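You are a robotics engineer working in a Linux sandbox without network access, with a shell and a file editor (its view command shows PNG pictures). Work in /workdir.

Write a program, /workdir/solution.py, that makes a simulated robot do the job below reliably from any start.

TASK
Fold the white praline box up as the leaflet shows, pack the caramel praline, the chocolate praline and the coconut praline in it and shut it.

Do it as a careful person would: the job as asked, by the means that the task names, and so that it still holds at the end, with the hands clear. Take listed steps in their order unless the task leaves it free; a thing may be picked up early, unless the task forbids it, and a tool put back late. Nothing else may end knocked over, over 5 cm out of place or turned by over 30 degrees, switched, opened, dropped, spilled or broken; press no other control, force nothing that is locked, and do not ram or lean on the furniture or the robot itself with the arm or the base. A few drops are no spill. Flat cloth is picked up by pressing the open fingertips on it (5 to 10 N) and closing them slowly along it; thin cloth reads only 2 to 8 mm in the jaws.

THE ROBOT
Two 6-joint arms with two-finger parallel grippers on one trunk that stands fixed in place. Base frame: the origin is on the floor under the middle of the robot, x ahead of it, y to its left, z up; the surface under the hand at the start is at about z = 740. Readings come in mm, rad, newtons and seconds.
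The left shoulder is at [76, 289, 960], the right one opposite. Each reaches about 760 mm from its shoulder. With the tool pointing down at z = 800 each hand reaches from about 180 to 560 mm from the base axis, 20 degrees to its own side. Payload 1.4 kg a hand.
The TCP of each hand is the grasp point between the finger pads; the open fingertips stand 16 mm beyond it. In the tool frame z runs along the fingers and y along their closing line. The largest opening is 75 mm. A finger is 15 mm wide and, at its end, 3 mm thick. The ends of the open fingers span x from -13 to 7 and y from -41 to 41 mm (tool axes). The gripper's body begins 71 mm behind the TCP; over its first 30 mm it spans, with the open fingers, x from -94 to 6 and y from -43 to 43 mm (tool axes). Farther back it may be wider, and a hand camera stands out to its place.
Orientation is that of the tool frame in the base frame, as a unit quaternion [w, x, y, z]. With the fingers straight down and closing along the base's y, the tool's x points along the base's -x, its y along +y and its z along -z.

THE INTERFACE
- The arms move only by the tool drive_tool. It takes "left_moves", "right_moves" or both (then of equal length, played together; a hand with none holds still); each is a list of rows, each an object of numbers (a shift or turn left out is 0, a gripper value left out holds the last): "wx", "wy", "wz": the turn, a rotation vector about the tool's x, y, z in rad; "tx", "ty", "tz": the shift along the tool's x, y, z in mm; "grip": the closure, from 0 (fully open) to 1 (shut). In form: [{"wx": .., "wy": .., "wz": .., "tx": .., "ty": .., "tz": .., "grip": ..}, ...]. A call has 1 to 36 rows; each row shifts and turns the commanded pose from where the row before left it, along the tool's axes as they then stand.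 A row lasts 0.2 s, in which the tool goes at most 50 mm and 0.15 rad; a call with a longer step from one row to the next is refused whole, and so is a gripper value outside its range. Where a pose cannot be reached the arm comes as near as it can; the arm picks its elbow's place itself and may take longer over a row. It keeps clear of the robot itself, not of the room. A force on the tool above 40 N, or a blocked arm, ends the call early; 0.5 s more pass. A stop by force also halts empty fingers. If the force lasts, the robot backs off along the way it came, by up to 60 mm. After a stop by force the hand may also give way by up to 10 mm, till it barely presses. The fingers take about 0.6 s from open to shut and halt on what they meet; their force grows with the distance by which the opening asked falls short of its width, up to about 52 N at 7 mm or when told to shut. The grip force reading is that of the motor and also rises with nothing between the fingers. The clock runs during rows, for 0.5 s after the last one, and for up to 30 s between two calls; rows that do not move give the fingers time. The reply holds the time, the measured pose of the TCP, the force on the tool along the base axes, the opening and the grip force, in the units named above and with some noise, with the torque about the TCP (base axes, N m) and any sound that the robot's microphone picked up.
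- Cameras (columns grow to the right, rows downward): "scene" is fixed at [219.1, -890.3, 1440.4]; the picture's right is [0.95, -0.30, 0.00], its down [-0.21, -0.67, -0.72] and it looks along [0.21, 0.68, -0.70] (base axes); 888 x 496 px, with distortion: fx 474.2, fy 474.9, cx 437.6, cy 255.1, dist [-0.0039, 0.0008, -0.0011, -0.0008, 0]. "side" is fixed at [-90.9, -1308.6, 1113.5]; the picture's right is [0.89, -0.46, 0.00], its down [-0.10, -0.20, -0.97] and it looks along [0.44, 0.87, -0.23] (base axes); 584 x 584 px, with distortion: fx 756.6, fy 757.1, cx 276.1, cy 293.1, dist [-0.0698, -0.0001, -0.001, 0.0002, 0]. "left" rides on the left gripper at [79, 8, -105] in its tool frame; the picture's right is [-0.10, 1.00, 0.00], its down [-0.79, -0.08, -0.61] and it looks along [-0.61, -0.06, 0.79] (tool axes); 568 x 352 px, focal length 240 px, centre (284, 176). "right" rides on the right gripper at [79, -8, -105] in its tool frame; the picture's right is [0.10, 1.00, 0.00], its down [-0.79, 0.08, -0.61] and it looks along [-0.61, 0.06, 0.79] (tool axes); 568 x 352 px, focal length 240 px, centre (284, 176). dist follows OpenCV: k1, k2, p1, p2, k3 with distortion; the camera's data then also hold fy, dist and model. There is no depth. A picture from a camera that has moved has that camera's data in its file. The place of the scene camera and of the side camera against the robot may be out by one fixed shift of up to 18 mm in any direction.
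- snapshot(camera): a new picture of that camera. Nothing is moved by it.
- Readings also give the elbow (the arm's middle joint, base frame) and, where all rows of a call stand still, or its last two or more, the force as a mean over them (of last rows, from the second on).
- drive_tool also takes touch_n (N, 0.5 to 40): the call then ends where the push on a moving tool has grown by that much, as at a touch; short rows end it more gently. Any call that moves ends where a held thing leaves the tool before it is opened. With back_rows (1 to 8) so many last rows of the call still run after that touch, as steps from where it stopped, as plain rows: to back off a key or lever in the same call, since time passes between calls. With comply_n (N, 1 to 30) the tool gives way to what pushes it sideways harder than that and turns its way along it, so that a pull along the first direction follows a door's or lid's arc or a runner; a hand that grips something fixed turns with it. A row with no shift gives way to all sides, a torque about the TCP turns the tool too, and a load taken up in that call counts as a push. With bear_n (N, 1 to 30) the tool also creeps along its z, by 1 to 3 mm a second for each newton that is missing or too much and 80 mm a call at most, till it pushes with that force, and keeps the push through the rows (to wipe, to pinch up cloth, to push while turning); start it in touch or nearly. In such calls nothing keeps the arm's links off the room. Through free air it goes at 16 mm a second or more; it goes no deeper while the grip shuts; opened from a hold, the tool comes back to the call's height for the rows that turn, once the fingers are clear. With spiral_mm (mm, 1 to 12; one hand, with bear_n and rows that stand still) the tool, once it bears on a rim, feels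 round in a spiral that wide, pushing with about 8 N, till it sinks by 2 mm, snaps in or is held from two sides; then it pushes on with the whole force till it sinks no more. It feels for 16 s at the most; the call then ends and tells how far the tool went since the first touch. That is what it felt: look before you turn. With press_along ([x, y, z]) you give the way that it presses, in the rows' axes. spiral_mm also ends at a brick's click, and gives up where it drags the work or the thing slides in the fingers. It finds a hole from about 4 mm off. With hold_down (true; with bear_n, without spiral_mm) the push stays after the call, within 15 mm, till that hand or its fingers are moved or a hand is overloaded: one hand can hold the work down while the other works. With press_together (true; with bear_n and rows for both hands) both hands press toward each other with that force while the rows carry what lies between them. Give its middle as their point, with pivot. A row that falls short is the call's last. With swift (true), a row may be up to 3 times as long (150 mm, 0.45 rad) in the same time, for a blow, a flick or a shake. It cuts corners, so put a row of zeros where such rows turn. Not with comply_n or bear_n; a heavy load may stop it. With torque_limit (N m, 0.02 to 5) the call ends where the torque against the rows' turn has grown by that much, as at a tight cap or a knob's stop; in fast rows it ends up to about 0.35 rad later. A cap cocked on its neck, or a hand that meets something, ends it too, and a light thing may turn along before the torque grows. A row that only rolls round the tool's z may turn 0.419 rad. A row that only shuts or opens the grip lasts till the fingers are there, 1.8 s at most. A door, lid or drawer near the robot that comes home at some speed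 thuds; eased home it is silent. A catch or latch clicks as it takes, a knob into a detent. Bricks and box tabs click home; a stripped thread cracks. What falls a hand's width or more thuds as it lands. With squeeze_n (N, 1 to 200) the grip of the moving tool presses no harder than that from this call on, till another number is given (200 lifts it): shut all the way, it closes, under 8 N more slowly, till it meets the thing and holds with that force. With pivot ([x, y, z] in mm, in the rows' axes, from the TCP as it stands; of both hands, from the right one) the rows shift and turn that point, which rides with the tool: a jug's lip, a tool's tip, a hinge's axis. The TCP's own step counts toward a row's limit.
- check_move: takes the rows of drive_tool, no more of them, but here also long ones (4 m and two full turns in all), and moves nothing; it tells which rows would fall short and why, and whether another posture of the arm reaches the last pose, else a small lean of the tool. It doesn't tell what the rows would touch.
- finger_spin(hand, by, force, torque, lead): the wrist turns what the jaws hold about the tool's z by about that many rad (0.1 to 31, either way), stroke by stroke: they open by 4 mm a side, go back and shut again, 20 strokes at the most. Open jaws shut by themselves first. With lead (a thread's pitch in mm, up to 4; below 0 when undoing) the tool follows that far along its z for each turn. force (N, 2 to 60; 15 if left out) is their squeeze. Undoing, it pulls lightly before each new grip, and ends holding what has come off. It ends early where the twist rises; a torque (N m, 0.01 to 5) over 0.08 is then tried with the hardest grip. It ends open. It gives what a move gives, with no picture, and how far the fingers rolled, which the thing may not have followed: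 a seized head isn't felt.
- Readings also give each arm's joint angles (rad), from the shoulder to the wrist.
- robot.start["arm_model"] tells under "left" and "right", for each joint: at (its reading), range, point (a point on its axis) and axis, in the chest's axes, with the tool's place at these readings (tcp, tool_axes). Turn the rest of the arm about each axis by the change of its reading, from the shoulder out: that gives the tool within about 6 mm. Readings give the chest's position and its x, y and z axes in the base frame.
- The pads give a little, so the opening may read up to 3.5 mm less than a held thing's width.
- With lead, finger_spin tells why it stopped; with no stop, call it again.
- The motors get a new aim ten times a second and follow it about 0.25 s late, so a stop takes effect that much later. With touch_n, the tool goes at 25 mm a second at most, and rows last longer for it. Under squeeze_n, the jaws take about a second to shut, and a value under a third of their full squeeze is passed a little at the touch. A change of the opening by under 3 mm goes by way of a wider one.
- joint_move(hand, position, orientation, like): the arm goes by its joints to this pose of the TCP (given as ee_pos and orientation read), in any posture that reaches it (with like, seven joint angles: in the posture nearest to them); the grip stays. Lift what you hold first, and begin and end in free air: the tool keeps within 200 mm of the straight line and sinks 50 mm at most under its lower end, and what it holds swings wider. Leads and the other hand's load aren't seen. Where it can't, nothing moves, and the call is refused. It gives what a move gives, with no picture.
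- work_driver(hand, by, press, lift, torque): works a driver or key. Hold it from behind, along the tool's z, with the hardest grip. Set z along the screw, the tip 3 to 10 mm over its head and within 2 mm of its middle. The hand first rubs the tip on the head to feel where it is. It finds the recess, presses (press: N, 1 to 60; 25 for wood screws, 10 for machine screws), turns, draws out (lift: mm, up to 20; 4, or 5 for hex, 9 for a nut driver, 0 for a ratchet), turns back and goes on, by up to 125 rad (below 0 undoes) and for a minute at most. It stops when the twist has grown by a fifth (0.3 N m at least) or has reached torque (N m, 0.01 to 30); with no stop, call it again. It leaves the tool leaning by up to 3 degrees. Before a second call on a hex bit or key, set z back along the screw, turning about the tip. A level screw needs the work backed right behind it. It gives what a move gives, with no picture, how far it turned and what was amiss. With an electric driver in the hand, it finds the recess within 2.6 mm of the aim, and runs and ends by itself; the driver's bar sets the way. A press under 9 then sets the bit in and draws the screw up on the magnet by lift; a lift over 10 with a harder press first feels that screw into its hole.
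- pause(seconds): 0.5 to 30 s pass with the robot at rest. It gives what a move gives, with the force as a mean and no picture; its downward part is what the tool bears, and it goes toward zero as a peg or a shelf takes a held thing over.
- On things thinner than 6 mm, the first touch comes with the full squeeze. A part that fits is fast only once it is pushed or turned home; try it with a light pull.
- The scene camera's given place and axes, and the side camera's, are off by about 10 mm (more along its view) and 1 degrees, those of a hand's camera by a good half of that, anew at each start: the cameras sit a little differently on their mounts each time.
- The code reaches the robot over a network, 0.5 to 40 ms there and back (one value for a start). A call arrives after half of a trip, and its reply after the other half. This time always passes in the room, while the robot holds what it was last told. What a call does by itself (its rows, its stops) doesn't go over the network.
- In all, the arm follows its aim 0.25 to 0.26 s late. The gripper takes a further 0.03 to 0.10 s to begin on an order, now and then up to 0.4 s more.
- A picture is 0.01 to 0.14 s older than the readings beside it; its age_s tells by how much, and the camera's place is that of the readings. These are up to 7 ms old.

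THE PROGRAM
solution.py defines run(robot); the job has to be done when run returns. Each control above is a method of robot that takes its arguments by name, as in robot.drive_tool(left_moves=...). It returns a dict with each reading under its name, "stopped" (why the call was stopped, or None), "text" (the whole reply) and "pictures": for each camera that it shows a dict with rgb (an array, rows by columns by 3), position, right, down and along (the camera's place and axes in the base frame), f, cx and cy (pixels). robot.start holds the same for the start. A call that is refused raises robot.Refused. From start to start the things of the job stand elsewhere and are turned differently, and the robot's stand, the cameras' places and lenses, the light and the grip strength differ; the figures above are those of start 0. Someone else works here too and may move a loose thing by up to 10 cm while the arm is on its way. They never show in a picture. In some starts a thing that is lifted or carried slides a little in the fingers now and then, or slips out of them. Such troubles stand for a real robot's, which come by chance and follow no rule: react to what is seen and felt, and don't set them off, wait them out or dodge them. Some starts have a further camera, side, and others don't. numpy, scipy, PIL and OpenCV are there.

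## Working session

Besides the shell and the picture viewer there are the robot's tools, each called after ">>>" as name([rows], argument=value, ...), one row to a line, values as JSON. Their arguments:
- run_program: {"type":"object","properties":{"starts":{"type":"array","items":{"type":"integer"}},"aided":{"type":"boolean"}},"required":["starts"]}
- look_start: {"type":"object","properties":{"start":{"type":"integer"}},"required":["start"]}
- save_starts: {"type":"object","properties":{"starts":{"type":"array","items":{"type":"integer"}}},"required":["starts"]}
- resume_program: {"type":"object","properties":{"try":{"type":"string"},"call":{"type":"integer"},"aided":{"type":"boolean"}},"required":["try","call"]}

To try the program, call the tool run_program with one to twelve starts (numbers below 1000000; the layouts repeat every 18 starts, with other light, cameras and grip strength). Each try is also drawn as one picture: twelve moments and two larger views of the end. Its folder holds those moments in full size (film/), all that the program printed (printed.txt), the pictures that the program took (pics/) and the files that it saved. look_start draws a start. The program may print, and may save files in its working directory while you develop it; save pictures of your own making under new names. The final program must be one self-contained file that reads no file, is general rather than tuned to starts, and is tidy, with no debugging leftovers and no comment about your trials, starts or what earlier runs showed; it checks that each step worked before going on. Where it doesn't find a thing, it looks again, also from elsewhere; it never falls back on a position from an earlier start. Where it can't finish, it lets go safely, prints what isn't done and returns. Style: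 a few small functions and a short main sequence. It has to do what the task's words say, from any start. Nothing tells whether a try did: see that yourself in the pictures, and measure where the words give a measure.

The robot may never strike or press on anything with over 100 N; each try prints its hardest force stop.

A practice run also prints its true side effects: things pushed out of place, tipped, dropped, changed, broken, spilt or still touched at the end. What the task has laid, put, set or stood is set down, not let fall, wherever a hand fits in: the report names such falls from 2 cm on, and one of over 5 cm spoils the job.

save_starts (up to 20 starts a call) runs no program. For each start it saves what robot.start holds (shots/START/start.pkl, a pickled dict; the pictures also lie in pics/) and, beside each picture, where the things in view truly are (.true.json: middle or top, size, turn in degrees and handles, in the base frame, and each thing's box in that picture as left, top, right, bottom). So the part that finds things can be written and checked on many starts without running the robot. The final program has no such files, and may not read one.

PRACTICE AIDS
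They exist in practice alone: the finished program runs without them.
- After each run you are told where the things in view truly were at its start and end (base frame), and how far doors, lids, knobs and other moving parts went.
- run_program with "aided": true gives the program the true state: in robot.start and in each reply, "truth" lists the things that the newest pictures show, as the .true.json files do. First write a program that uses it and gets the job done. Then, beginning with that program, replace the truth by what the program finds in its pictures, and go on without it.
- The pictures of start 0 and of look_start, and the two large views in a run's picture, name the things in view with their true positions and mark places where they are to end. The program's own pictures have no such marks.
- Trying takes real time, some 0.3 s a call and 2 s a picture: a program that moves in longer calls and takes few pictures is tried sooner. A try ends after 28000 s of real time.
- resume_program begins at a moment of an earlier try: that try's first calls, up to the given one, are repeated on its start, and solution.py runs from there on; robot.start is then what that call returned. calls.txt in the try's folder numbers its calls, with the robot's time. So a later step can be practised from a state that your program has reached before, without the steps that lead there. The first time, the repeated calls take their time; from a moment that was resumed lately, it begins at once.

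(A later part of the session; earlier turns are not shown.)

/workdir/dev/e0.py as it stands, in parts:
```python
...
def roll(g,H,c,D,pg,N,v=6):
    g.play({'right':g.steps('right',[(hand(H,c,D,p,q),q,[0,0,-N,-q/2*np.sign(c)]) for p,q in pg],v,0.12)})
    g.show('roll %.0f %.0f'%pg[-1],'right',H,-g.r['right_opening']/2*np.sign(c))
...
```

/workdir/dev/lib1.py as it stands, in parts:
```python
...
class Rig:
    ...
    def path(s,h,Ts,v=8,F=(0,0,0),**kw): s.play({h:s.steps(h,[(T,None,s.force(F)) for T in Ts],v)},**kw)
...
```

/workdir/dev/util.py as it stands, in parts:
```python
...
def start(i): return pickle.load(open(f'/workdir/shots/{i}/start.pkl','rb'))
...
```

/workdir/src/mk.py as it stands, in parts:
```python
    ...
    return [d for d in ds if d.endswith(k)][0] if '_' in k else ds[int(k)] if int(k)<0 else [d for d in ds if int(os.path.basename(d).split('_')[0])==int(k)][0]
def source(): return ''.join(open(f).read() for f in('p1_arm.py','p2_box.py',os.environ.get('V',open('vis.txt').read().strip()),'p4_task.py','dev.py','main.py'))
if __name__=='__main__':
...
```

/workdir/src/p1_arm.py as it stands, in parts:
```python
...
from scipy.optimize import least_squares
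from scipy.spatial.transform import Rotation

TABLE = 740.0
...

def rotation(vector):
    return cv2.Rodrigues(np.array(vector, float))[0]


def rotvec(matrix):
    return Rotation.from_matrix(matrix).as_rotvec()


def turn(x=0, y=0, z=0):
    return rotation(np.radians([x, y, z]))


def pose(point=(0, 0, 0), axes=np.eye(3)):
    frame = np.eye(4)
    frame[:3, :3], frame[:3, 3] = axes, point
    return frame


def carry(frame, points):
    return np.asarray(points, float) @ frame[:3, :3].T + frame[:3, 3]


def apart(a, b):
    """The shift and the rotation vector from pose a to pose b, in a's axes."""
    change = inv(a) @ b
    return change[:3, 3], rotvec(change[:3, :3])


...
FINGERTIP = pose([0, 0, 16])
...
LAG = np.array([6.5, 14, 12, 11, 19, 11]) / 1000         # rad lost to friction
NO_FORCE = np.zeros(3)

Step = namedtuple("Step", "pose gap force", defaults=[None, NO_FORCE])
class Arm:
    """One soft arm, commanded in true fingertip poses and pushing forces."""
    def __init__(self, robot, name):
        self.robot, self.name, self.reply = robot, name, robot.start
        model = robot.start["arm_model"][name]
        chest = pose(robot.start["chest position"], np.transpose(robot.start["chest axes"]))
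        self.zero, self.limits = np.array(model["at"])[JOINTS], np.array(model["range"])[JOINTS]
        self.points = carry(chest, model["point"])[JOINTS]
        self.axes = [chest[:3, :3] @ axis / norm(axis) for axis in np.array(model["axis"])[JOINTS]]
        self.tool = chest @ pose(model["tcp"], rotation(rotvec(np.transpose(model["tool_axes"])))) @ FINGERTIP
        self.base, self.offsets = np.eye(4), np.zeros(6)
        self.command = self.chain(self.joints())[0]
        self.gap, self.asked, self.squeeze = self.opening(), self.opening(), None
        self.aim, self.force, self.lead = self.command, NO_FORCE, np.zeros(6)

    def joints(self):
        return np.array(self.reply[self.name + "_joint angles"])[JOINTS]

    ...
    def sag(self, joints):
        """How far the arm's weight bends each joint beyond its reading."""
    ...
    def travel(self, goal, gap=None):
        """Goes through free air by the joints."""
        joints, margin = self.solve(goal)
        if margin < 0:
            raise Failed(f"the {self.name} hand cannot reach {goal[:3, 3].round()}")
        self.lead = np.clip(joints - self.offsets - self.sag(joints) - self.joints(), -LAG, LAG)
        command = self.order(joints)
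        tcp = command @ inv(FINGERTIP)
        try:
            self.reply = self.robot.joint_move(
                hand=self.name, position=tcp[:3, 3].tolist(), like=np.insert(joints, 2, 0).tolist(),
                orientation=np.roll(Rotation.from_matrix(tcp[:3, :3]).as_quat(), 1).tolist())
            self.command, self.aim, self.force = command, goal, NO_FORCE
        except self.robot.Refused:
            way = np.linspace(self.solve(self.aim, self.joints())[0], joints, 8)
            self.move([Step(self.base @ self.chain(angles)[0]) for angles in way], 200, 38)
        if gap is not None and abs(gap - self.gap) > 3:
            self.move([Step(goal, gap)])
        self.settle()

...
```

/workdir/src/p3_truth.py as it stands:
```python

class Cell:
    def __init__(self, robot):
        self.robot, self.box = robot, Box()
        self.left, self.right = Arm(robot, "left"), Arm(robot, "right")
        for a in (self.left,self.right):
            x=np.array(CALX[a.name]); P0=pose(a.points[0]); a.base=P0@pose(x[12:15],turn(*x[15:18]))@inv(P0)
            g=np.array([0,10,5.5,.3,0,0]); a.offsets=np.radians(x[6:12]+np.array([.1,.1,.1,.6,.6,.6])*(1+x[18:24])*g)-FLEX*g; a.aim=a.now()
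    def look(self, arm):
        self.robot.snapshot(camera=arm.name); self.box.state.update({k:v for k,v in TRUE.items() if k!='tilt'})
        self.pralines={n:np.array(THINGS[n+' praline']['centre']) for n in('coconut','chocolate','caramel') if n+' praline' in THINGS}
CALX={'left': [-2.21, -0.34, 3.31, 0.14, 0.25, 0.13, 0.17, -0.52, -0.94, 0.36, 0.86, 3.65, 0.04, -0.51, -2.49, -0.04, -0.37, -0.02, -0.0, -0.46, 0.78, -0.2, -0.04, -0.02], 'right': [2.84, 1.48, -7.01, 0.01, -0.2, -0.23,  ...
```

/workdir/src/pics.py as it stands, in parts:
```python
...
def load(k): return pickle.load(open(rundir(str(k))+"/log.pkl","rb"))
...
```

View /workdir/view/a.png

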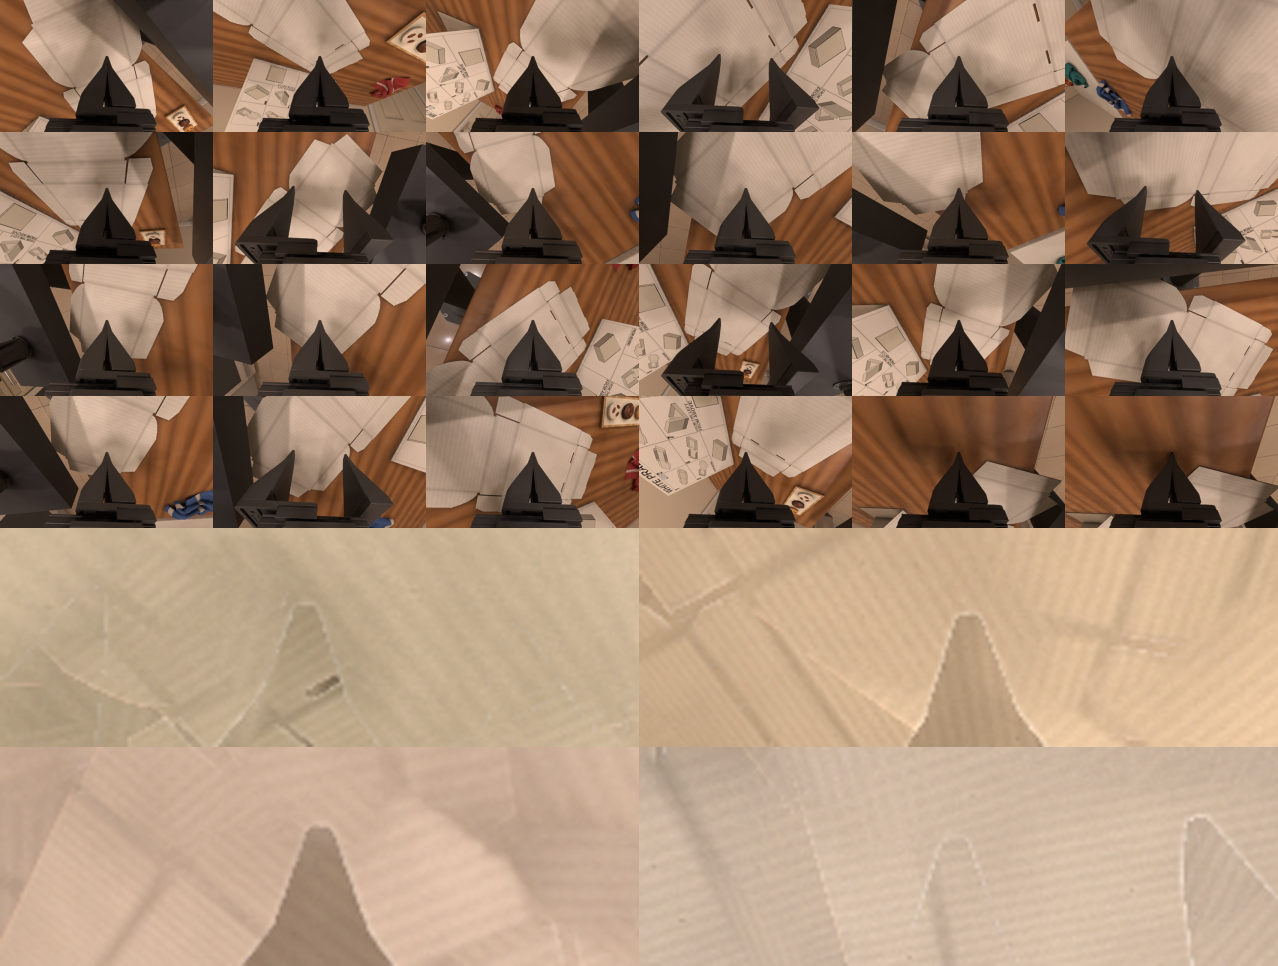

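```bash
cd /workdir/src && cp -r /workdir/src /workdir/src_aided && python3 - <<'E'
s=open('p1_arm.py').read()
s=s.replace('''NO_FORCE = np.zeros(3)
''','''PLAY = np.radians([0.15, 0, 0, 0.03, 0.14, 0.05])        # backlash behind the readings
NO_FORCE = np.zeros(3)
''')
s=s.replace('''        self.base, self.offsets = np.eye(4), np.zeros(6)
''','''        self.base, self.offsets, self.slack = np.eye(4), np.zeros(6), np.zeros(6)
''')
s=s.replace('''        self.lead = np.clip(joints - self.offsets - self.sag(joints) - self.joints(), -LAG, LAG)
''','''        change = joints - self.offsets - self.sag(joints) - self.joints()
        self.lead, self.slack = np.clip(change, -LAG, LAG), PLAY * np.tanh(change / 0.03)
''')
open('p1_arm.py','w').write(s)
E
cat > p2_box.py <<'E'
# ---------------------------------------------------------------- the box

# The flat blank in the box's frame: x toward the front wall, y toward the near side.
Panel = namedtuple("Panel", "parent hinge heading width outline")
CARD = 3.0


def whole(half):
    return half + [(x, -y) for x, y in half[::-1]]


def side_panels(side, sign):
    """The side, its ears and the lid's wing on one half of the blank."""
    panels = {
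        "side": ("base", (0, 96.5), 90, 49.8, [(100, 96.5), (100, 146.3), (-96.7, 146.3), (-96.7, 96.5)]),
        "front ear": (side + " side", (100, 96.5), 0, 60,
                      [(100, 98.5), (160.4, 98.5), (160.4, 134), (141, 144.4), (100, 144.4)]),
        "back ear": (side + " side", (-96.7, 96.5), 180, 57,
                     [(-96.7, 144.4), (-133.4, 144.4), (-153.3, 134.4), (-153.3, 98.5), (-96.7, 98.5)]),
        "wing": ("lid", (-255, 91.8), 90, 42, [(-155, 91.8), (-160.5, 103.5), (-171, 115), (-184.5, 125),
                                               (-200.6, 133.8), (-319.3, 133.8), (-334.8, 91.8)])}
    return {f"{side} {name}": Panel(parent, (x, sign * y), sign * heading, width, (np.array(outline) * [1, sign])[::sign])
            for name, (parent, (x, y), heading, width, outline) in panels.items()}


PANELS = {
    "base": Panel(None, (0, 0), 0, 0, whole([(-100, -96.5), (103.2, -96.5)])),
    "front wall": Panel("base", (103.2, 0), 0, 50.2, whole([(103.2, -93.5), (153.4, -93.5)])),
    "wall top": Panel("front wall", (153.4, 0), 0, 6.6, whole([(153.4, -93.5), (160, -93.3)])),
    "inner wall": Panel("wall top", (160, 0), 0, 47, whole(
        [(160, -93.3), (207, -90), (207, -70), (209.5, -68), (209.5, -37), (207, -35)])),
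    "back wall": Panel("base", (-100, 0), 180, 50, whole([(-150, -93.5), (-100, -93.5)])),
    "lid": Panel("back wall", (-150, 0), 180, 192.5, whole([(-342.5, -91.8), (-150, -91.8)])),
    "tuck flap": Panel("lid", (-342.5, 0), 180, 41, whole([(-383.4, -75.7), (-342.5, -87)])),
    **side_panels("near", 1), **side_panels("far", -1)}
CREASES = {name: pose([*panel.hinge, CARD / 2], turn(z=panel.heading)) for name, panel in PANELS.items() if panel.parent}


def rim_points():
    """Points along all panels' outlines: their panel, place, direction and whether the card is cut there."""
    rim = []
    for name, panel in PANELS.items():
        corners = np.c_[panel.outline, np.full(len(panel.outline), CARD / 2)]
        creases = [inv(crease) for other, crease in CREASES.items() if name in (other, PANELS[other].parent)]
        for a, b in zip(corners, np.roll(corners, -1, 0)):
            cut, way = all(abs(carry(crease, (a + b) / 2)[0]) > 1 for crease in creases), (b - a) / norm(b - a)
            rim += [(name, point, way, cut) for point in np.linspace(a + 3 * way, b - 3 * way, round(norm(b - a) / 4 - 1))]
    return [np.array(column) for column in zip(*rim)]


RIM_PANEL, RIM_PLACE, RIM_WAY, RIM_CUT = rim_points()
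RIM_INDEX = np.array([list(PANELS).index(name) for name in RIM_PANEL])


def hanging_from(names):
    """Marks the rim points that move with these creases."""
    moved = set(names)
    for name, panel in PANELS.items():
        if panel.parent in moved:
            moved.add(name)
    return np.isin(RIM_PANEL, list(moved))


class Box(dict):
    """Where the box lies (x, y, heading) and the angle of each crease."""

    def frames(self):
        """For each panel, the pose that takes the flat blank's coordinates to the room."""
        frames = {"base": pose([self["x"], self["y"], TABLE], turn(z=self["heading"]))}
        for name, crease in CREASES.items():
            frames[name] = frames[PANELS[name].parent] @ crease @ pose(axes=turn(y=-self[name])) @ inv(crease)
        return frames

    def frame(self, name="base"):
        return self.frames()[name]

    def hinge(self, name):
        """A crease in the room: x across it and outward, z up from the panel that carries it."""
        return self.frame(PANELS[name].parent) @ CREASES[name]

    def rim(self, eye):
        """The rim points on the faces turned to an eye, the rim's direction, and the way out of the panel."""
        frames = np.array(list(self.frames().values()))[RIM_INDEX]
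        points = np.einsum("nij,nj->ni", frames[:, :3, :3], RIM_PLACE) + frames[:, :3, 3]
        ways, normals = np.einsum("nij,nj->ni", frames[:, :3, :3], RIM_WAY), frames[:, :3, 2]
        return points + CARD / 2 * normals * np.sign(dot(normals, eye - points))[:, None], ways, np.cross(ways, normals)

    def depth(self, eye, points):
        """How far from the eye the rays to these points meet the card."""
        rays, nearest = unit(points - eye), np.full(len(points), np.inf)
        for name, frame in self.frames().items():
            origin, local = carry(inv(frame), eye), rays @ frame[:3, :3]
            far = (CARD / 2 - origin[2]) / (local[:, 2] + 1e-12)
            inside = (np.c_[origin[:2] + far[:, None] * local[:, :2], np.ones(len(far))] @ BOUNDS[name].T).max(1) < 1
            nearest = np.where(inside & (far > 0), np.minimum(far, nearest), nearest)
        return nearest


E
sed -i 's/^CREASES = .*/&\nBOUNDS = {name: ConvexHull(panel.outline).equations for name, panel in PANELS.items()}/' p2_box.py
python3 - <<'E'
s=open('p1_arm.py').read()
s=s.replace("from scipy.spatial.transform","from scipy.spatial import ConvexHull\nfrom scipy.spatial.transform")
s=s.replace('''def rotation(vector):''','''def dot(a, b):
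    return (a * b).sum(-1)


def unit(vectors):
    return vectors / (norm(vectors, axis=-1, keepdims=True) + 1e-9)


def rotation(vector):''')
open('p1_arm.py','w').write(s)
E
cat > p3_see.py <<'E'
# ---------------------------------------------------------------- seeing

PLACE = ["x", "y", "heading"]
PLAN = np.stack(np.meshgrid(np.arange(0, 900, 4.0), np.arange(-900, 600, 4.0), [TABLE], indexing="ij"), -1)[:, :, 0]
FINGER_ENDS = np.array([[5, -39, -2], [5, 39, -2.0]])

Edges = namedtuple("Edges", "index pixels normals")


def sample(image, pixels):
    pixels = np.clip(pixels, -9, 9999).astype(np.float32)
    return cv2.remap(image, pixels[..., 0], pixels[..., 1], cv2.INTER_LINEAR)


def white_of(rgb):
    """The colour of lit card in a picture that shows much of it."""
    return np.median(rgb[rgb[..., 2] >= np.percentile(rgb[..., 2], 85)], 0)


def stuff(colours):
    """Which colours are of card, of wood and of the dark robot."""
    red, brown = colours[..., 0], colours[..., 2] < 0.7 * colours[..., 0]
    dark = (red < 0.2) | (~brown & (red < 0.36))
    return ~brown & ~dark, brown & ~dark, dark


class View:
    """A hand camera's picture, balanced so that card is white."""

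    def __init__(self, picture, white, camera):
        self.image, self.camera = (picture["rgb"] / white).astype(np.float32), camera
        self.focal, self.centre = picture["f"], np.array([picture["cx"], picture["cy"]]) - 0.5

    def pixels(self, points):
        local = carry(inv(self.camera), points)
        return self.centre + self.focal * local[..., :2] / np.maximum(local[..., 2:], 1)

    def colours(self, points):
        return sample(self.image, self.pixels(points))

    def expected(self, box, among):
        """The box's edges that should show: its outline, and cut edges that face the camera."""
        eye, index = self.camera[:3, 3], np.flatnonzero(among)
        points, ways, outs = (column[index] for column in box.rim(eye))
        across = unit(np.cross(ways, points - eye))
        across *= np.sign(dot(across, outs))[:, None]
        pixels = self.pixels(points)
        normals = unit(self.pixels(points + ways) - pixels)[:, ::-1] * [1, -1]
        normals *= np.sign(dot(normals, self.pixels(points + across) - pixels))[:, None]
        shown = np.isinf(box.depth(eye, points + 4 * across)) | RIM_CUT[index] & (dot(outs, unit(eye - points)) > 0.4)
        shown &= (box.depth(eye, points) > norm(points - eye, axis=1) - 4) & (dot(across, outs) > 0.06)
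        shown &= (abs(pixels - self.centre) < self.centre - 6).all(1)
        return Edges(index[shown], pixels[shown], normals[shown])

    def match(self, box, among, reach):
        """The edges found within reach pixels of the expected ones, how far off, and how many were sought."""
        index, pixels, normals = self.expected(box, among)
        steps = np.arange(-reach - 5, reach + 5.1, 0.5)
        colours = sample(self.image, np.vstack([pixels[:, None] + steps[:, None] * normals[:, None],
                                                np.zeros((1, len(steps), 2))]))[:-1]
        (card, _, dark), blue = stuff(colours), colours[..., 2]
        drop, hidden = -np.gradient(blue, axis=1), np.roll(dark, -10, 1) & np.roll(dark, -7, 1)
        real = np.roll(card, 4, 1) & ~hidden & (np.roll(blue, -3, 1) < 0.82 * np.roll(blue, 3, 1))
        real &= (drop >= np.roll(drop, 1, 1)) & (drop >= np.roll(drop, -1, 1)) & (abs(steps) <= reach)
        near = (real * drop / (1 + 2 * (steps / reach) ** 2)).argmax(1)[:, None] + np.arange(-2, 3)
        weights = np.maximum(np.take_along_axis(drop, near, 1), 1e-4) ** 2
        off, found = dot(weights, steps[near]) / weights.sum(1), real.any(1)
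        sought = found | ~(hidden | np.roll(dark, 4, 1))[:, len(steps) // 2]
        return Edges(index[found], (pixels + off[:, None] * normals)[found], normals[found]), off[found], sought.sum()

    def support(self, box, among):
        """How many rim points the picture bears out, less a charge for those it does not."""
        _, off, sought = self.match(box, among, 2.5)
        return np.sum(1 / (1 + (off / 1.5) ** 2)) - 0.35 * sought

    def misfit(self, points, edges):
        return dot(self.pixels(points[edges.index]) - edges.pixels, edges.normals)

    def fit(self, box, keys, among, reaches):
        """The box with these of its values fitted to the picture's edges."""
        def errors(values):
            points = Box(box, **dict(zip(keys, values))).rim(self.camera[:3, 3])[0]
            return np.r_[self.misfit(points, edges), (values - before) / 10]

        for reach in reaches:
            edges, before = self.match(box, among, reach)[0], [box[key] for key in keys]
            box = Box(box, **dict(zip(keys, least_squares(errors, before, loss="cauchy", f_scale=reach / 4, ftol=1e-3).x)))
        return box

    def locate(self, box, swing):
        """Seeks the box's silhouette all over the table, turned by up to swing degrees."""
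        card, wood, _ = stuff(self.colours(PLAN))
        shape = np.isfinite(box.depth(self.camera[:3, 3], PLAN.reshape(-1, 3))).reshape(card.shape).astype(np.float32)
        shape = 2.5 * shape - 1.5 * cv2.dilate(shape, np.ones((13, 13)))
        middle, best = (np.array([box["y"], box["x"]]) - PLAN[0, 0, 1::-1]) / 4, []
        for angle in range(-swing, swing + 1, 3):
            move = cv2.getRotationMatrix2D(tuple(middle), angle, 1)
            move[:, 2] += 110 - middle
            score = cv2.filter2D(np.float32(card) - wood, -1, cv2.warpAffine(shape, move, (221, 221)), borderType=cv2.BORDER_CONSTANT)
            best.append((score.max(), *PLAN.reshape(-1, 3)[score.argmax(), :2], box["heading"] + angle))
        return Box(box, **dict(zip(PLACE, max(best)[1:])))

    def track(self, box, names):
        """The box as it lies now, with the named creases measured anew, and the share of its edges that fit."""
        steady, everything = ~hanging_from(names), hanging_from(PANELS)
        box = max((self.fit(guess, PLACE, steady, reaches) for guess, reaches in (
            (box, (4, 3)), (box, (16, 8, 4, 3)), (self.locate(box, 30), (16, 8, 4, 3)))), key=lambda box: self.support(box, steady))
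        for name in names:
            box = max((Box(box, **{name: angle}) for angle in range(-40 if "ear" in name else 0, 112, 2)),
                      key=lambda box: self.support(box, hanging_from([name])))
        box = self.fit(box, PLACE + [name for name in CREASES if name in names or abs(box[name]) > 5], everything, (3, 2))
        _, off, sought = self.match(box, everything, 2)
        return box, len(off) / max(sought, 60)

    def aim(self, blank):
        """Fits the camera's own place to a flat blank. Gives the edges found and their share."""
        def errors(change):
            self.camera = before @ pose(change[:3], turn(*change[3:] / 5))
            return np.r_[self.misfit(points, edges), change * reach / 100]

        everything, points = hanging_from(PANELS), blank.rim(self.camera[:3, 3])[0]
        for reach in (24, 16, 10, 6, 3, 2):
            before, (edges, _, sought) = self.camera, self.match(blank, everything, reach)
            errors(least_squares(errors, np.zeros(6), loss="cauchy", f_scale=reach / 5).x)
        return edges, len(edges.index) / max(sought, 60)


E
cat > vt.py <<'E'
import pickle,numpy as np,cv2,time,sys
G={}; exec(''.join(open('/workdir/src/'+f).read() for f in('p1_arm.py','p2_box.py','p3_see.py')),G); globals().update(G)
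np.set_printoptions(precision=1,suppress=True,linewidth=170)
def flat(x=400,y=-170,h=90): return Box(dict.fromkeys(CREASES,0.),x=x,y=y,heading=h)
def campose(p): return pose(p['position'],rotation(rotvec(np.array([p['right'],p['down'],p['along']]).T)))
def draw(v,box,txt='',s=1):
    im=cv2.resize(np.clip(v.image[...,::-1]*200,0,255).astype(np.uint8),None,fx=s,fy=s,interpolation=cv2.INTER_CUBIC if s>1 else cv2.INTER_AREA); A=hanging_from(PANELS)
    e=v.expected(box,A); f=set(v.match(box,A,2)[0].index)
    for i,p in zip(e.index,e.pixels): cv2.circle(im,tuple(int(k) for k in(p+.5)*s),1,(0,200,0) if i in f else (255,0,255),-1)
    cv2.putText(im,txt,(4,im.shape[0]-6),0,.45,(0,255,255),1); return im
def mont(ims,cols):
    while len(ims)%cols: ims.append(ims[0]*0)
    cv2.imwrite('/workdir/view/a.png',np.vstack([np.hstack(ims[k:k+cols]) for k in range(0,len(ims),cols)]))
E
cat > /tmp/t1.py <<'E'
import sys; sys.path.insert(0,'/workdir/src')
from vt import *
D=pickle.load(open('/workdir/dev/cal.pkl','rb')); ims=[]
for k,(B,st,out) in D.items():
    b=flat(B[0,3],B[1,3],np.degrees(np.arctan2(B[1,0],B[0,0])))
    for h in('right','left'):
        O=[o for o in out if o['h']==h][:22]; w=white_of(O[0]['c']['rgb']); r=[]; t=time.time()
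        for o in O:
            v=View(o['c'],w,campose(o['c'])); g=v.locate(flat(),45); e,q=v.aim(g)
            d=np.linalg.norm((inv(g.frame())@v.camera)[:3,3]-(inv(B)@o['C'])[:3,3]); r.append('%d:%.2f/%.0f'%(len(e.index),q,d))
            if d>5 or len(ims)<2: ims.append(draw(v,g,r[-1],.75))
        print(k,h,w,*r,'%.1fs'%((time.time()-t)/len(O)))
mont(ims[:12],3)
E
python3 /tmp/t1.py
```

```text
012_start13 right [208. 186. 155.] 132:1.00/2 177:1.00/0 274:1.00/0 233:0.91/1 123:0.46/366 198:0.99/1 283:0.95/0 127:0.98/2 156:0.52/489 160:0.99/2 128:0.99/1 171:0.93/0 162:0.46/373 200:0.85/0 226:0.88/1 288:0.96/0 266:0.97/0 83:0.25/593 198:1.00/0 186:1.00/1 175:0.45/516 134:0.99/3 0.4s
012_start13 left [210. 178. 144.] 197:0.90/0 297:0.98/0 207:0.99/3 210:0.92/0 180:0.52/441 287:0.89/0 159:0.99/0 111:0.94/2 300:0.93/0 336:0.99/0 155:0.84/7 205:0.97/2 0.4s
012_start16 right [202. 172. 150.] 217:1.00/0 209:0.93/2 120:0.26/462 55:0.25/319 141:0.76/2 85:0.96/4 96:0.35/363 65:0.39/217 71:0.33/296 100:0.84/7 37:0.27/338 171:0.94/0 59:0.31/261 56:0.30/351 78:0.40/321 242:0.91/0 96:0.26/460 250:0.92/0 50:0.37/273 110:0.62/27 242:0.96/1 92:0.27/414 0.4s
012_start16 left [199. 177. 157.] 135:0.46/78 92:0.41/187 68:0.24/114 186:0.98/3 170:0.36/458 122:0.41/245 105:0.39/196 259:0.84/0 130:0.31/599 119:0.53/428 153:0.49/444 219:0.38/403 0.4s
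```

View /workdir/view/a.png

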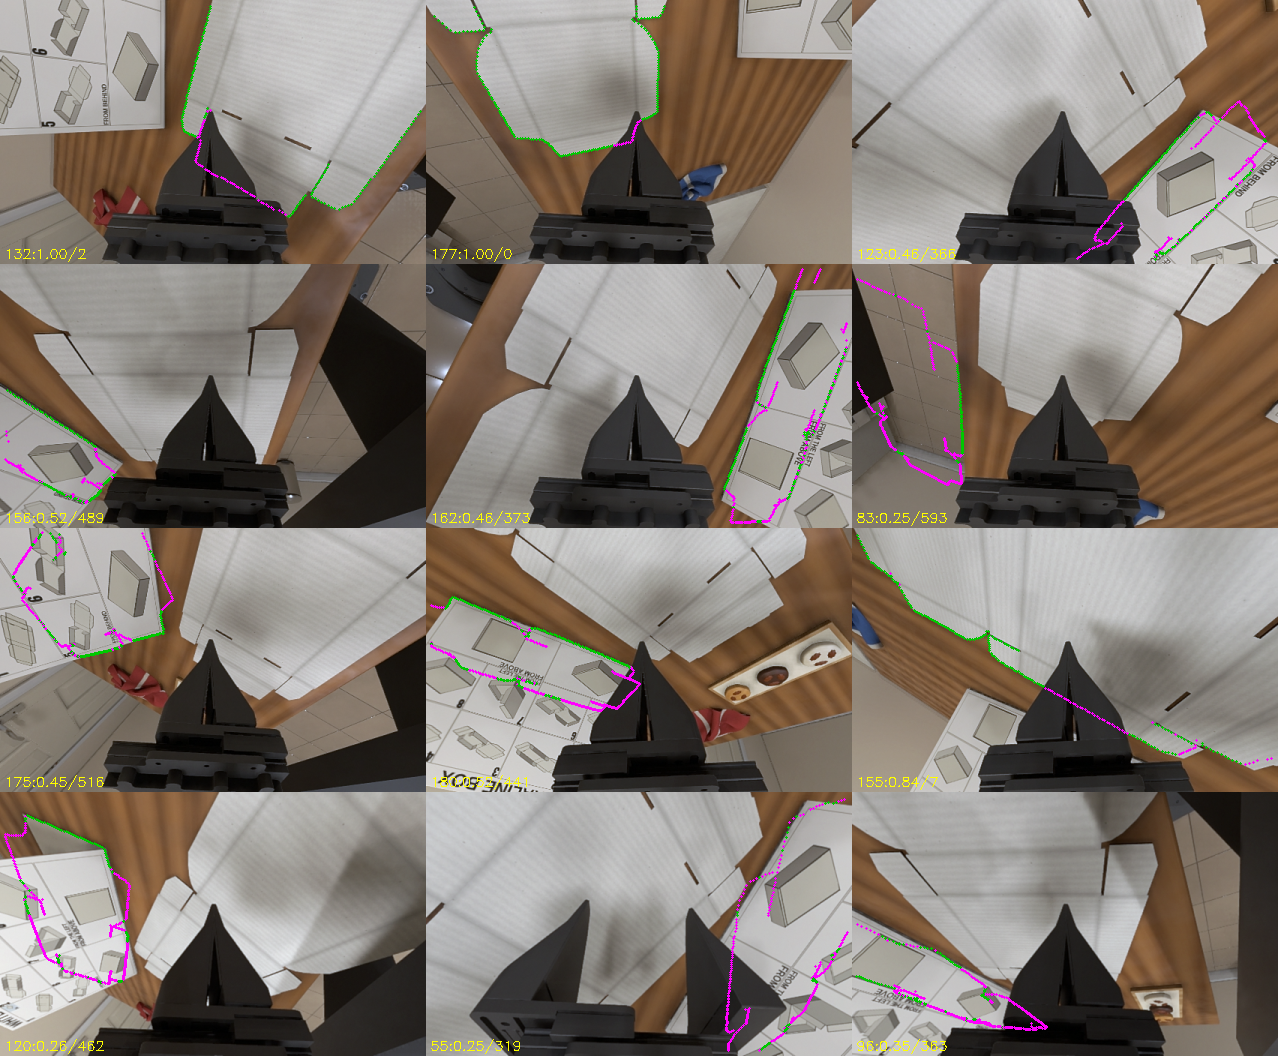

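```bash
cd /workdir/src && python3 - <<'E'
s=open('p3_see.py').read()
a=s.index('    def locate'); b=s.index('        for name in names:\n            box = max')
s=s[:a]+'''    def guesses(self, box, distance, swing):
        """The box itself, then the places within a distance and a swing of it where its silhouette fits best."""
        yield box
        card, wood, _ = np.float32(stuff(self.colours(PLAN)))
        shape = np.float32(np.isfinite(box.depth(self.camera[:3, 3], PLAN.reshape(-1, 3)))).reshape(card.shape)
        middle, angles, scores = (np.array([box["y"], box["x"]]) - PLAN[0, 0, 1::-1]) / 4, np.arange(-swing, swing + 1, 3.0), []
        for angle in angles:
            move = cv2.getRotationMatrix2D(tuple(middle), angle, 1)
            move[:, 2] += 110 - middle
            inside = cv2.warpAffine(shape, move, (221, 221))
            around = cv2.dilate(inside, np.ones((13, 13))) - inside
            scores.append(sum(cv2.filter2D(image, -1, weights, borderType=cv2.BORDER_CONSTANT)
                              for image, weights in ((card, 0.3 * inside - 0.5 * around), (wood, around - inside))))
        scores = np.where(norm(PLAN[..., :2] - [box["x"], box["y"]], axis=2) < distance, scores, -np.inf)
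        for _ in range(12):
            turned, *spot = np.unravel_index(scores.argmax(), scores.shape)
            x, y, _ = PLAN[tuple(spot)]
            yield Box(box, x=x, y=y, heading=box["heading"] + angles[turned])
            scores[max(turned - 4, 0):turned + 5, norm(PLAN[..., :2] - [x, y], axis=2) < 50] = -np.inf

    def share(self, box, among):
        """The share of the expected edges that the picture shows."""
        _, off, sought = self.match(box, among, 2)
        return len(off) / max(sought, 60)

    def track(self, box, names):
        """The box as it lies now, with the named creases measured anew, or None."""
        steady, fits = ~hanging_from(names), [self.fit(box, PLACE, ~hanging_from(names), (4, 3))]
        for guess in self.guesses(box, 150, 30):
            fits.append(self.fit(guess, PLACE, steady, (18, 12, 8, 4, 3)))
            box = max(fits, key=lambda fit: self.support(fit, steady))
            if self.share(box, steady) > 0.85:
                break
'''+s[b:]
a=s.index('        box = self.fit(box, PLACE + [name')
s=s[:a]+'''        box = self.fit(box, PLACE + [name for name in CREASES if name in names or abs(box[name]) > 5], WHOLE_RIM, (3, 2))
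        return box if self.share(box, WHOLE_RIM) > 0.6 else None

    def blank_edges(self, blank, distance, swing):
        """Finds the flat blank from a camera whose place is in doubt: where it seems to lie and its edges, or None."""
        def errors(change):
            self.camera = before @ pose(change[:3], turn(*change[3:] / 5))
            return np.r_[self.misfit(points, edges), change * reach / 100]

        given = self.camera
        for guess in self.guesses(blank, distance, swing):
            points = guess.rim(given[:3, 3])[0]
            for reach in (30, 20, 14, 10, 6, 3, 2):
                before, edges = self.camera, self.match(guess, WHOLE_RIM, reach)[0]
                errors(least_squares(errors, np.zeros(6), loss="cauchy", f_scale=reach / 5).x)
            share, self.camera = self.share(guess, WHOLE_RIM), given
            if share > 0.75 and len(edges.index) > 100:
                return guess, edges


'''
s=s.replace('''

def hanging_from''','''WHOLE_RIM = np.ones(len(RIM_INDEX), bool)


def hanging_from''')
open('p3_see.py','w').write(s)
E
cat > /tmp/t1.py <<'E'
import sys; sys.path.insert(0,'/workdir/src')
from vt import *
D=pickle.load(open('/workdir/dev/cal.pkl','rb')); ims=[]
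for k,(B,st,out) in D.items():
    b=flat(B[0,3],B[1,3],np.degrees(np.arctan2(B[1,0],B[0,0])))
    for h in('right','left'):
        O=[o for o in out if o['h']==h][:22]; w=white_of(O[0]['c']['rgb']); r=[]; t=time.time()
        for o in O:
            v=View(o['c'],w,campose(o['c'])); g=v.blank_edges(b,100,15); v.camera=o['C']; q=v.share(b,WHOLE_RIM)
            r.append('%d:%.1f'%(len(g[1].index),np.std(v.misfit(b.rim(o['C'][:3,3])[0],g[1]))) if g else 'NONE%.2f'%q)
            if q<.85: ims.append(draw(v,b,'%.2f'%q,.75))
        print(k,h,*r,'%.1fs'%((time.time()-t)/len(O)))
mont(ims[:6],3)
E
python3 /tmp/t1.py
```

```text
Traceback (most recent call last):
  File "/tmp/t1.py", line 9, in <module>
    v=View(o['c'],w,campose(o['c'])); g=v.blank_edges(b,100,15); v.camera=o['C']; q=v.share(b,WHOLE_RIM)
                                        ~~~~~~~~~~~~~^^^^^^^^^^
  File "<string>", line 502, in blank_edges
NameError: name 'WHOLE_RIM' is not defined
```

View /workdir/view/a.png

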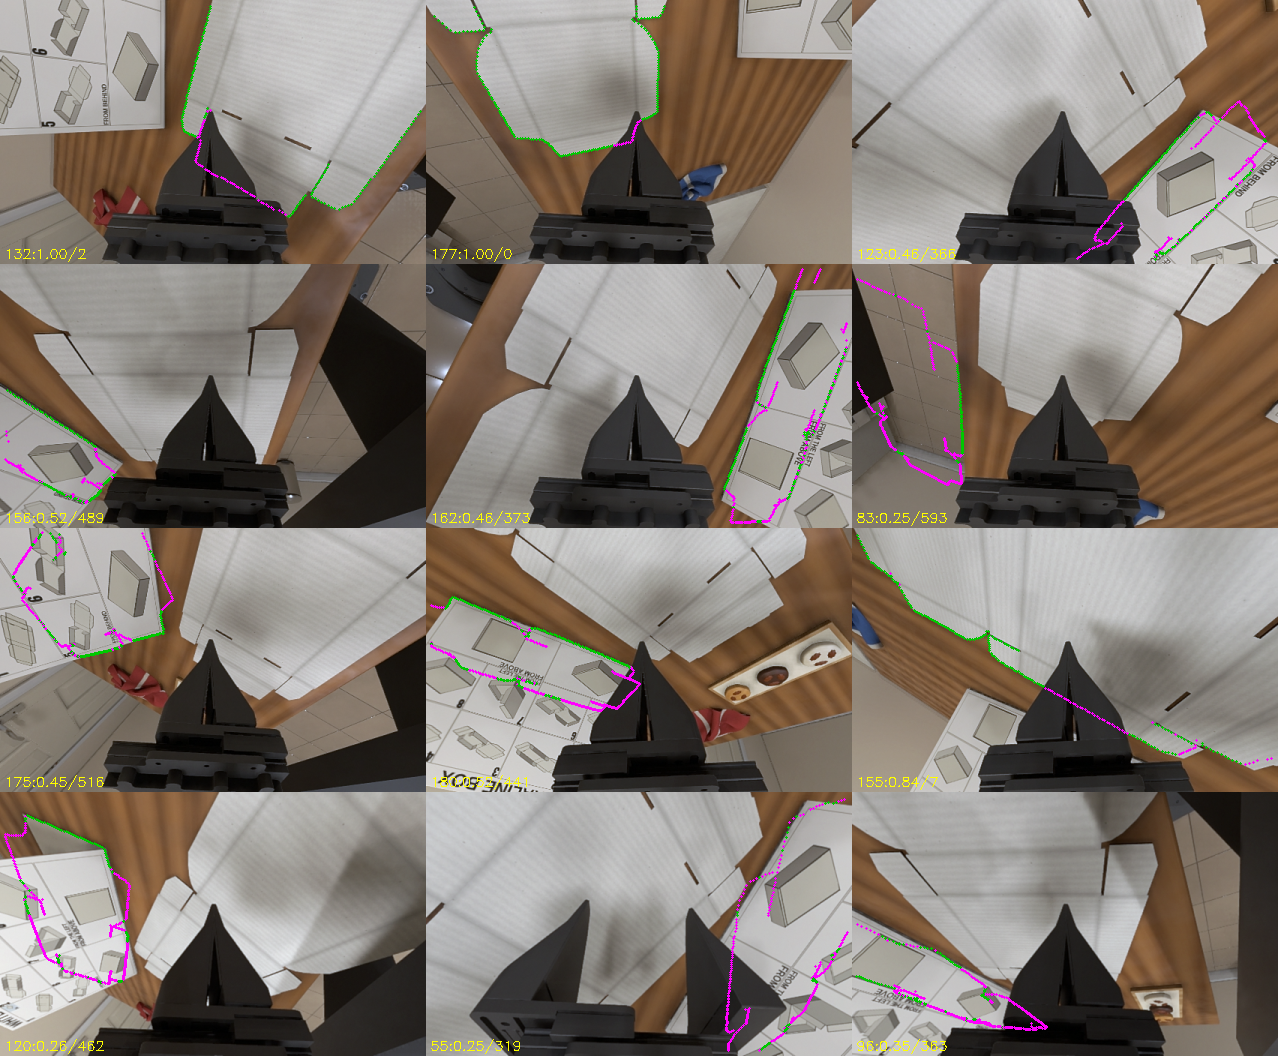

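```bash
cd /workdir/src && sed -i 's/^RIM_INDEX = .*/&\nWHOLE_RIM = np.ones(len(RIM_INDEX), bool)/' p2_box.py && python3 /tmp/t1.py; cat > /tmp/t2.py <<'E'
import sys; sys.path.insert(0,'/workdir/src')
from vt import *
exec(open('/workdir/src/p3_truth.py').read().split('\n')[-2])
st=pickle.load(open('/workdir/shots/13/start.pkl','rb'))
class Rb: start=st
for h in('left','right'):
    a=Arm(Rb,h); c=campose(st['pictures'][h]); rp=pose(st[h+'_ee_pos'],Rotation.from_quat(np.roll(st[h+'_orientation'],-1)).as_matrix())@FINGERTIP
    np.set_printoptions(precision=3); print(h,(inv(rp)@c)[:3].ravel(),*apart(rp,a.command))
for i in(0,4,16):
  Rb.start=st=pickle.load(open(f'/workdir/shots/{i}/start.pkl','rb'))
  for h in('left','right'):
    a=Arm(Rb,h); c=campose(st['pictures'][h]); rp=pose(st[h+'_ee_pos'],Rotation.from_quat(np.roll(st[h+'_orientation'],-1)).as_matrix())@FINGERTIP
    print(i,h,(inv(rp)@c)[:3,3],np.degrees(rotvec((inv(rp)@c)[:3,:3])),apart(rp,a.command)[0],a.points[0])
E
python3 /tmp/t2.py
```

```text
012_start13 right 133:0.4 177:0.4 274:0.3 233:0.3 NONE0.84 198:0.4 283:0.5 126:0.3 226:0.5 160:0.3 128:0.3 172:0.3 177:0.3 200:0.4 225:0.4 288:0.4 266:0.3 162:0.4 198:0.4 186:0.3 174:0.3 134:0.4 0.2s
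012_start13 left 197:0.3 297:0.4 207:0.6 210:0.3 201:0.4 285:0.5 159:0.6 111:0.3 300:0.6 335:0.4 176:0.4 205:0.4 0.1s
012_start16 right 217:0.3 209:0.3 220:0.3 NONE0.96 139:0.4 NONE0.98 221:0.5 197:0.3 NONE0.78 101:0.4 NONE0.60 171:0.3 116:0.6 NONE0.69 218:0.4 245:0.4 223:0.4 250:0.4 NONE0.69 137:0.4 242:0.5 170:0.3 0.7s
012_start16 left 153:0.4 137:0.6 139:0.5 186:0.4 238:0.5 178:0.5 173:0.5 258:0.4 197:0.3 250:0.4 155:0.4 121:0.3 0.3s
left [  -0.098   -0.787   -0.609   79.273    0.995   -0.079   -0.058    7.463   -0.002   -0.611    0.791 -120.841] [0.716 0.335 0.824] [-0.003  0.003 -0.   ]
right [   0.096   -0.787   -0.61    79.581    0.995    0.076    0.059   -7.577   -0.      -0.612    0.791 -121.481] [-0.097  0.234  0.034] [ 0.    -0.001  0.003]
0 left [  79.686    7.37  -121.295] [-28.463 -31.397  91.762] [ 0.125  0.07  -0.26 ] [ 59.88  300.124 919.3  ]
0 right [  79.735   -8.434 -121.672] [-30.522 -27.728  81.105] [-0.367  0.082 -0.169] [  60.12  -299.876  919.3  ]
4 left [  79.005    7.517 -120.994] [-28.439 -31.411  91.716] [ 0.178  0.148 -0.237] [ 59.78  299.924 919.1  ]
4 right [  78.648   -7.98  -121.907] [-30.522 -27.786  81.054] [ 0.025 -0.149 -0.249] [  60.02  -300.076  919.1  ]
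16 left [  79.315    7.515 -120.945] [-28.358 -31.37   91.8  ] [-0.405 -0.019 -0.084] [ 60.18  300.024 919.2  ]
16 right [  79.081   -8.141 -121.815] [-30.371 -27.744  81.081] [-0.593  0.27  -0.208] [  60.42  -299.976  919.2  ]
```

```bash
cd /workdir/runs; for r in 042 045 047; do echo $r; grep -E "raise_fro|roll_over|pinch_hom|follow|pause|== ck" ${r}_start13/out.txt | cut -c1-150 | awk -v r=$r '{n=($1=="==")?$3:$1; if((r=="042"&&n<=162)||(r=="045"&&n<=173)||r=="047")print}' | sed -E 's/(roll_over|pinch_hom)\///'; done; grep -h "left the tool" */out.txt | tail -2; grep -h -E "fold_ear|hold_down" 033_start13/out.txt | grep -v -E 'approach|withdraw'| cut -c1-100 | head -12
```

```text
042
157 raise_fro/approach l e 4,2,-3 F 0,2,3 g0 | 
158 raise_fro l e 2,1,-1 F 3,5,1 g0 | 
159 raise_fro l e -5,0,2 F 9,7,1 g0 | NF90 FF90 FW90 WT9 IW38
160 pause 3.0 | IW37
161 raise_fro l e 1,1,-2 F -5,-5,-1 g0 | FF88 FW49 WT1 IW22
== ck 162 stage 6 done t=378 cpu 0
045
164 roll_over l e 0,0,2 F -1,0,2 g26 | 
165 follow l e -3,-1,2 F 2,1,-1 g19 | FS89 FW72 WT2 IW23
166 follow l e -2,0,0 F 10,7,1 g19 | NF90 FF90 FW90 WT6 IW28
167 follow l e -1,0,0 F 9,3,9 g19 | FW91 WT23 IW45
168 follow l e -1,-1,-2 F 2,-1,12 g19 | NF91 FF91 FW90 WT65 IW42
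169 follow l e -2,0,-2 F 6,3,13 g20 | NF90 FF90 WT89
170 pause 2.0 | 403,-198 WT91
171 follow l e -2,-1,-6 F 3,2,0 g23 | WT74 IW30
172 follow l e -3,1,4 F 3,2,5 g55 | 404,-198 NB87 WT55 IW25
173 follow l e 2,-1,-3 F 7,6,4 g50 | FW88 WT86 IW37
== ck 173 stage 7 done t=395 cpu 1
047
174 follow l e 0,-1,2 F 9,5,3 g35 | WT93 IW47
175 follow l e -2,-2,1 F 6,3,3 g33 | t1 NS90 FS90 NF91 FW89 WT96 IW54
176 follow l e -1,-3,6 F -10,-5,1 g22 | t0 NS89 FW90 WT92 IW69
177 follow l e -1,-4,8 F -11,-8,2 g11 | NF90 WT70 IW105
178 shut l e -1,-4,8 F -8,-5,2 g9/33 | IW110
== ck 179  t=401 cpu 0
180 pinch_hom l e -1,0,0 F -2,-1,11 g9/32 | 
181 pinch_hom l e -1,0,-2 F 10,5,15 g9/34 | WT74 IW106
182 pinch_hom l e -1,0,-2 F 8,4,14 g10/33 | WT80 IW101 heard: click, click
183 pinch_hom l e 0,1,-5 F -3,-3,27 g10/26 | 
186 pinch_hom l e -1,-1,0 F 8,6,2 g10/26 | 
187 pinch_hom l e -1,-1,2 F 7,6,0 g40 | WT79 IW100
188 withdraw l e 0,0,-2 F 5,4,-1 g40 | 
== ck 189 stage 8 done t=412 cpu 1
== ck 189 end t=412 cpu 1
278 lift_lid r e -115,2,-132 F 2,5,0 g2/58 | 393,-200 t8 LID2 TF89 stopped in row 7 (left hand): the held thing left the tool; the commanded pose is now the measured one
284 shut_lid r e -118,0,-38 F 0,1,1 g0 | 396,-194 h91 t8 BW11 LID47 TF87 stopped in row 22 (left hand): the held thing left the tool; the commanded pose is now the measured one
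112 ears/hold_down l e 1,3,1 F 0,-5,14 g36 | 
115 ears/fold_ear r e 1,0,0 F -3,5,1 g3 | NS89
116 fold_ear/shut r e 1,0,0 F -2,6,1 g2/57 | NS90
117 ears/fold_ear r e -3,-1,0 F -3,4,1 g2/58 | NF150 BW-1
120 ears/fold_ear r e -1,-1,1 F 3,-3,-1 g2/58 | NF92 BW0
121 ears/fold_ear r e 0,-1,1 F 2,-3,-1 g30 | NS78 NF88
125 ears/fold_ear r e -2,1,-2 F 1,0,2 g3 | 404,-198 NS89
126 fold_ear/shut r e -2,0,-1 F 1,1,3 g2/58 | NS90 NB-1
127 ears/fold_ear r e 2,-1,0 F 1,0,0 g2/58 | 405,-199 NB150 FW-1 BW-1
130 ears/fold_ear r e -2,-2,0 F 1,-5,-2 g2/58 | NB92 FW0 BW0
131 ears/fold_ear r e -1,-2,0 F 1,0,0 g30 | NS78 NB88
```

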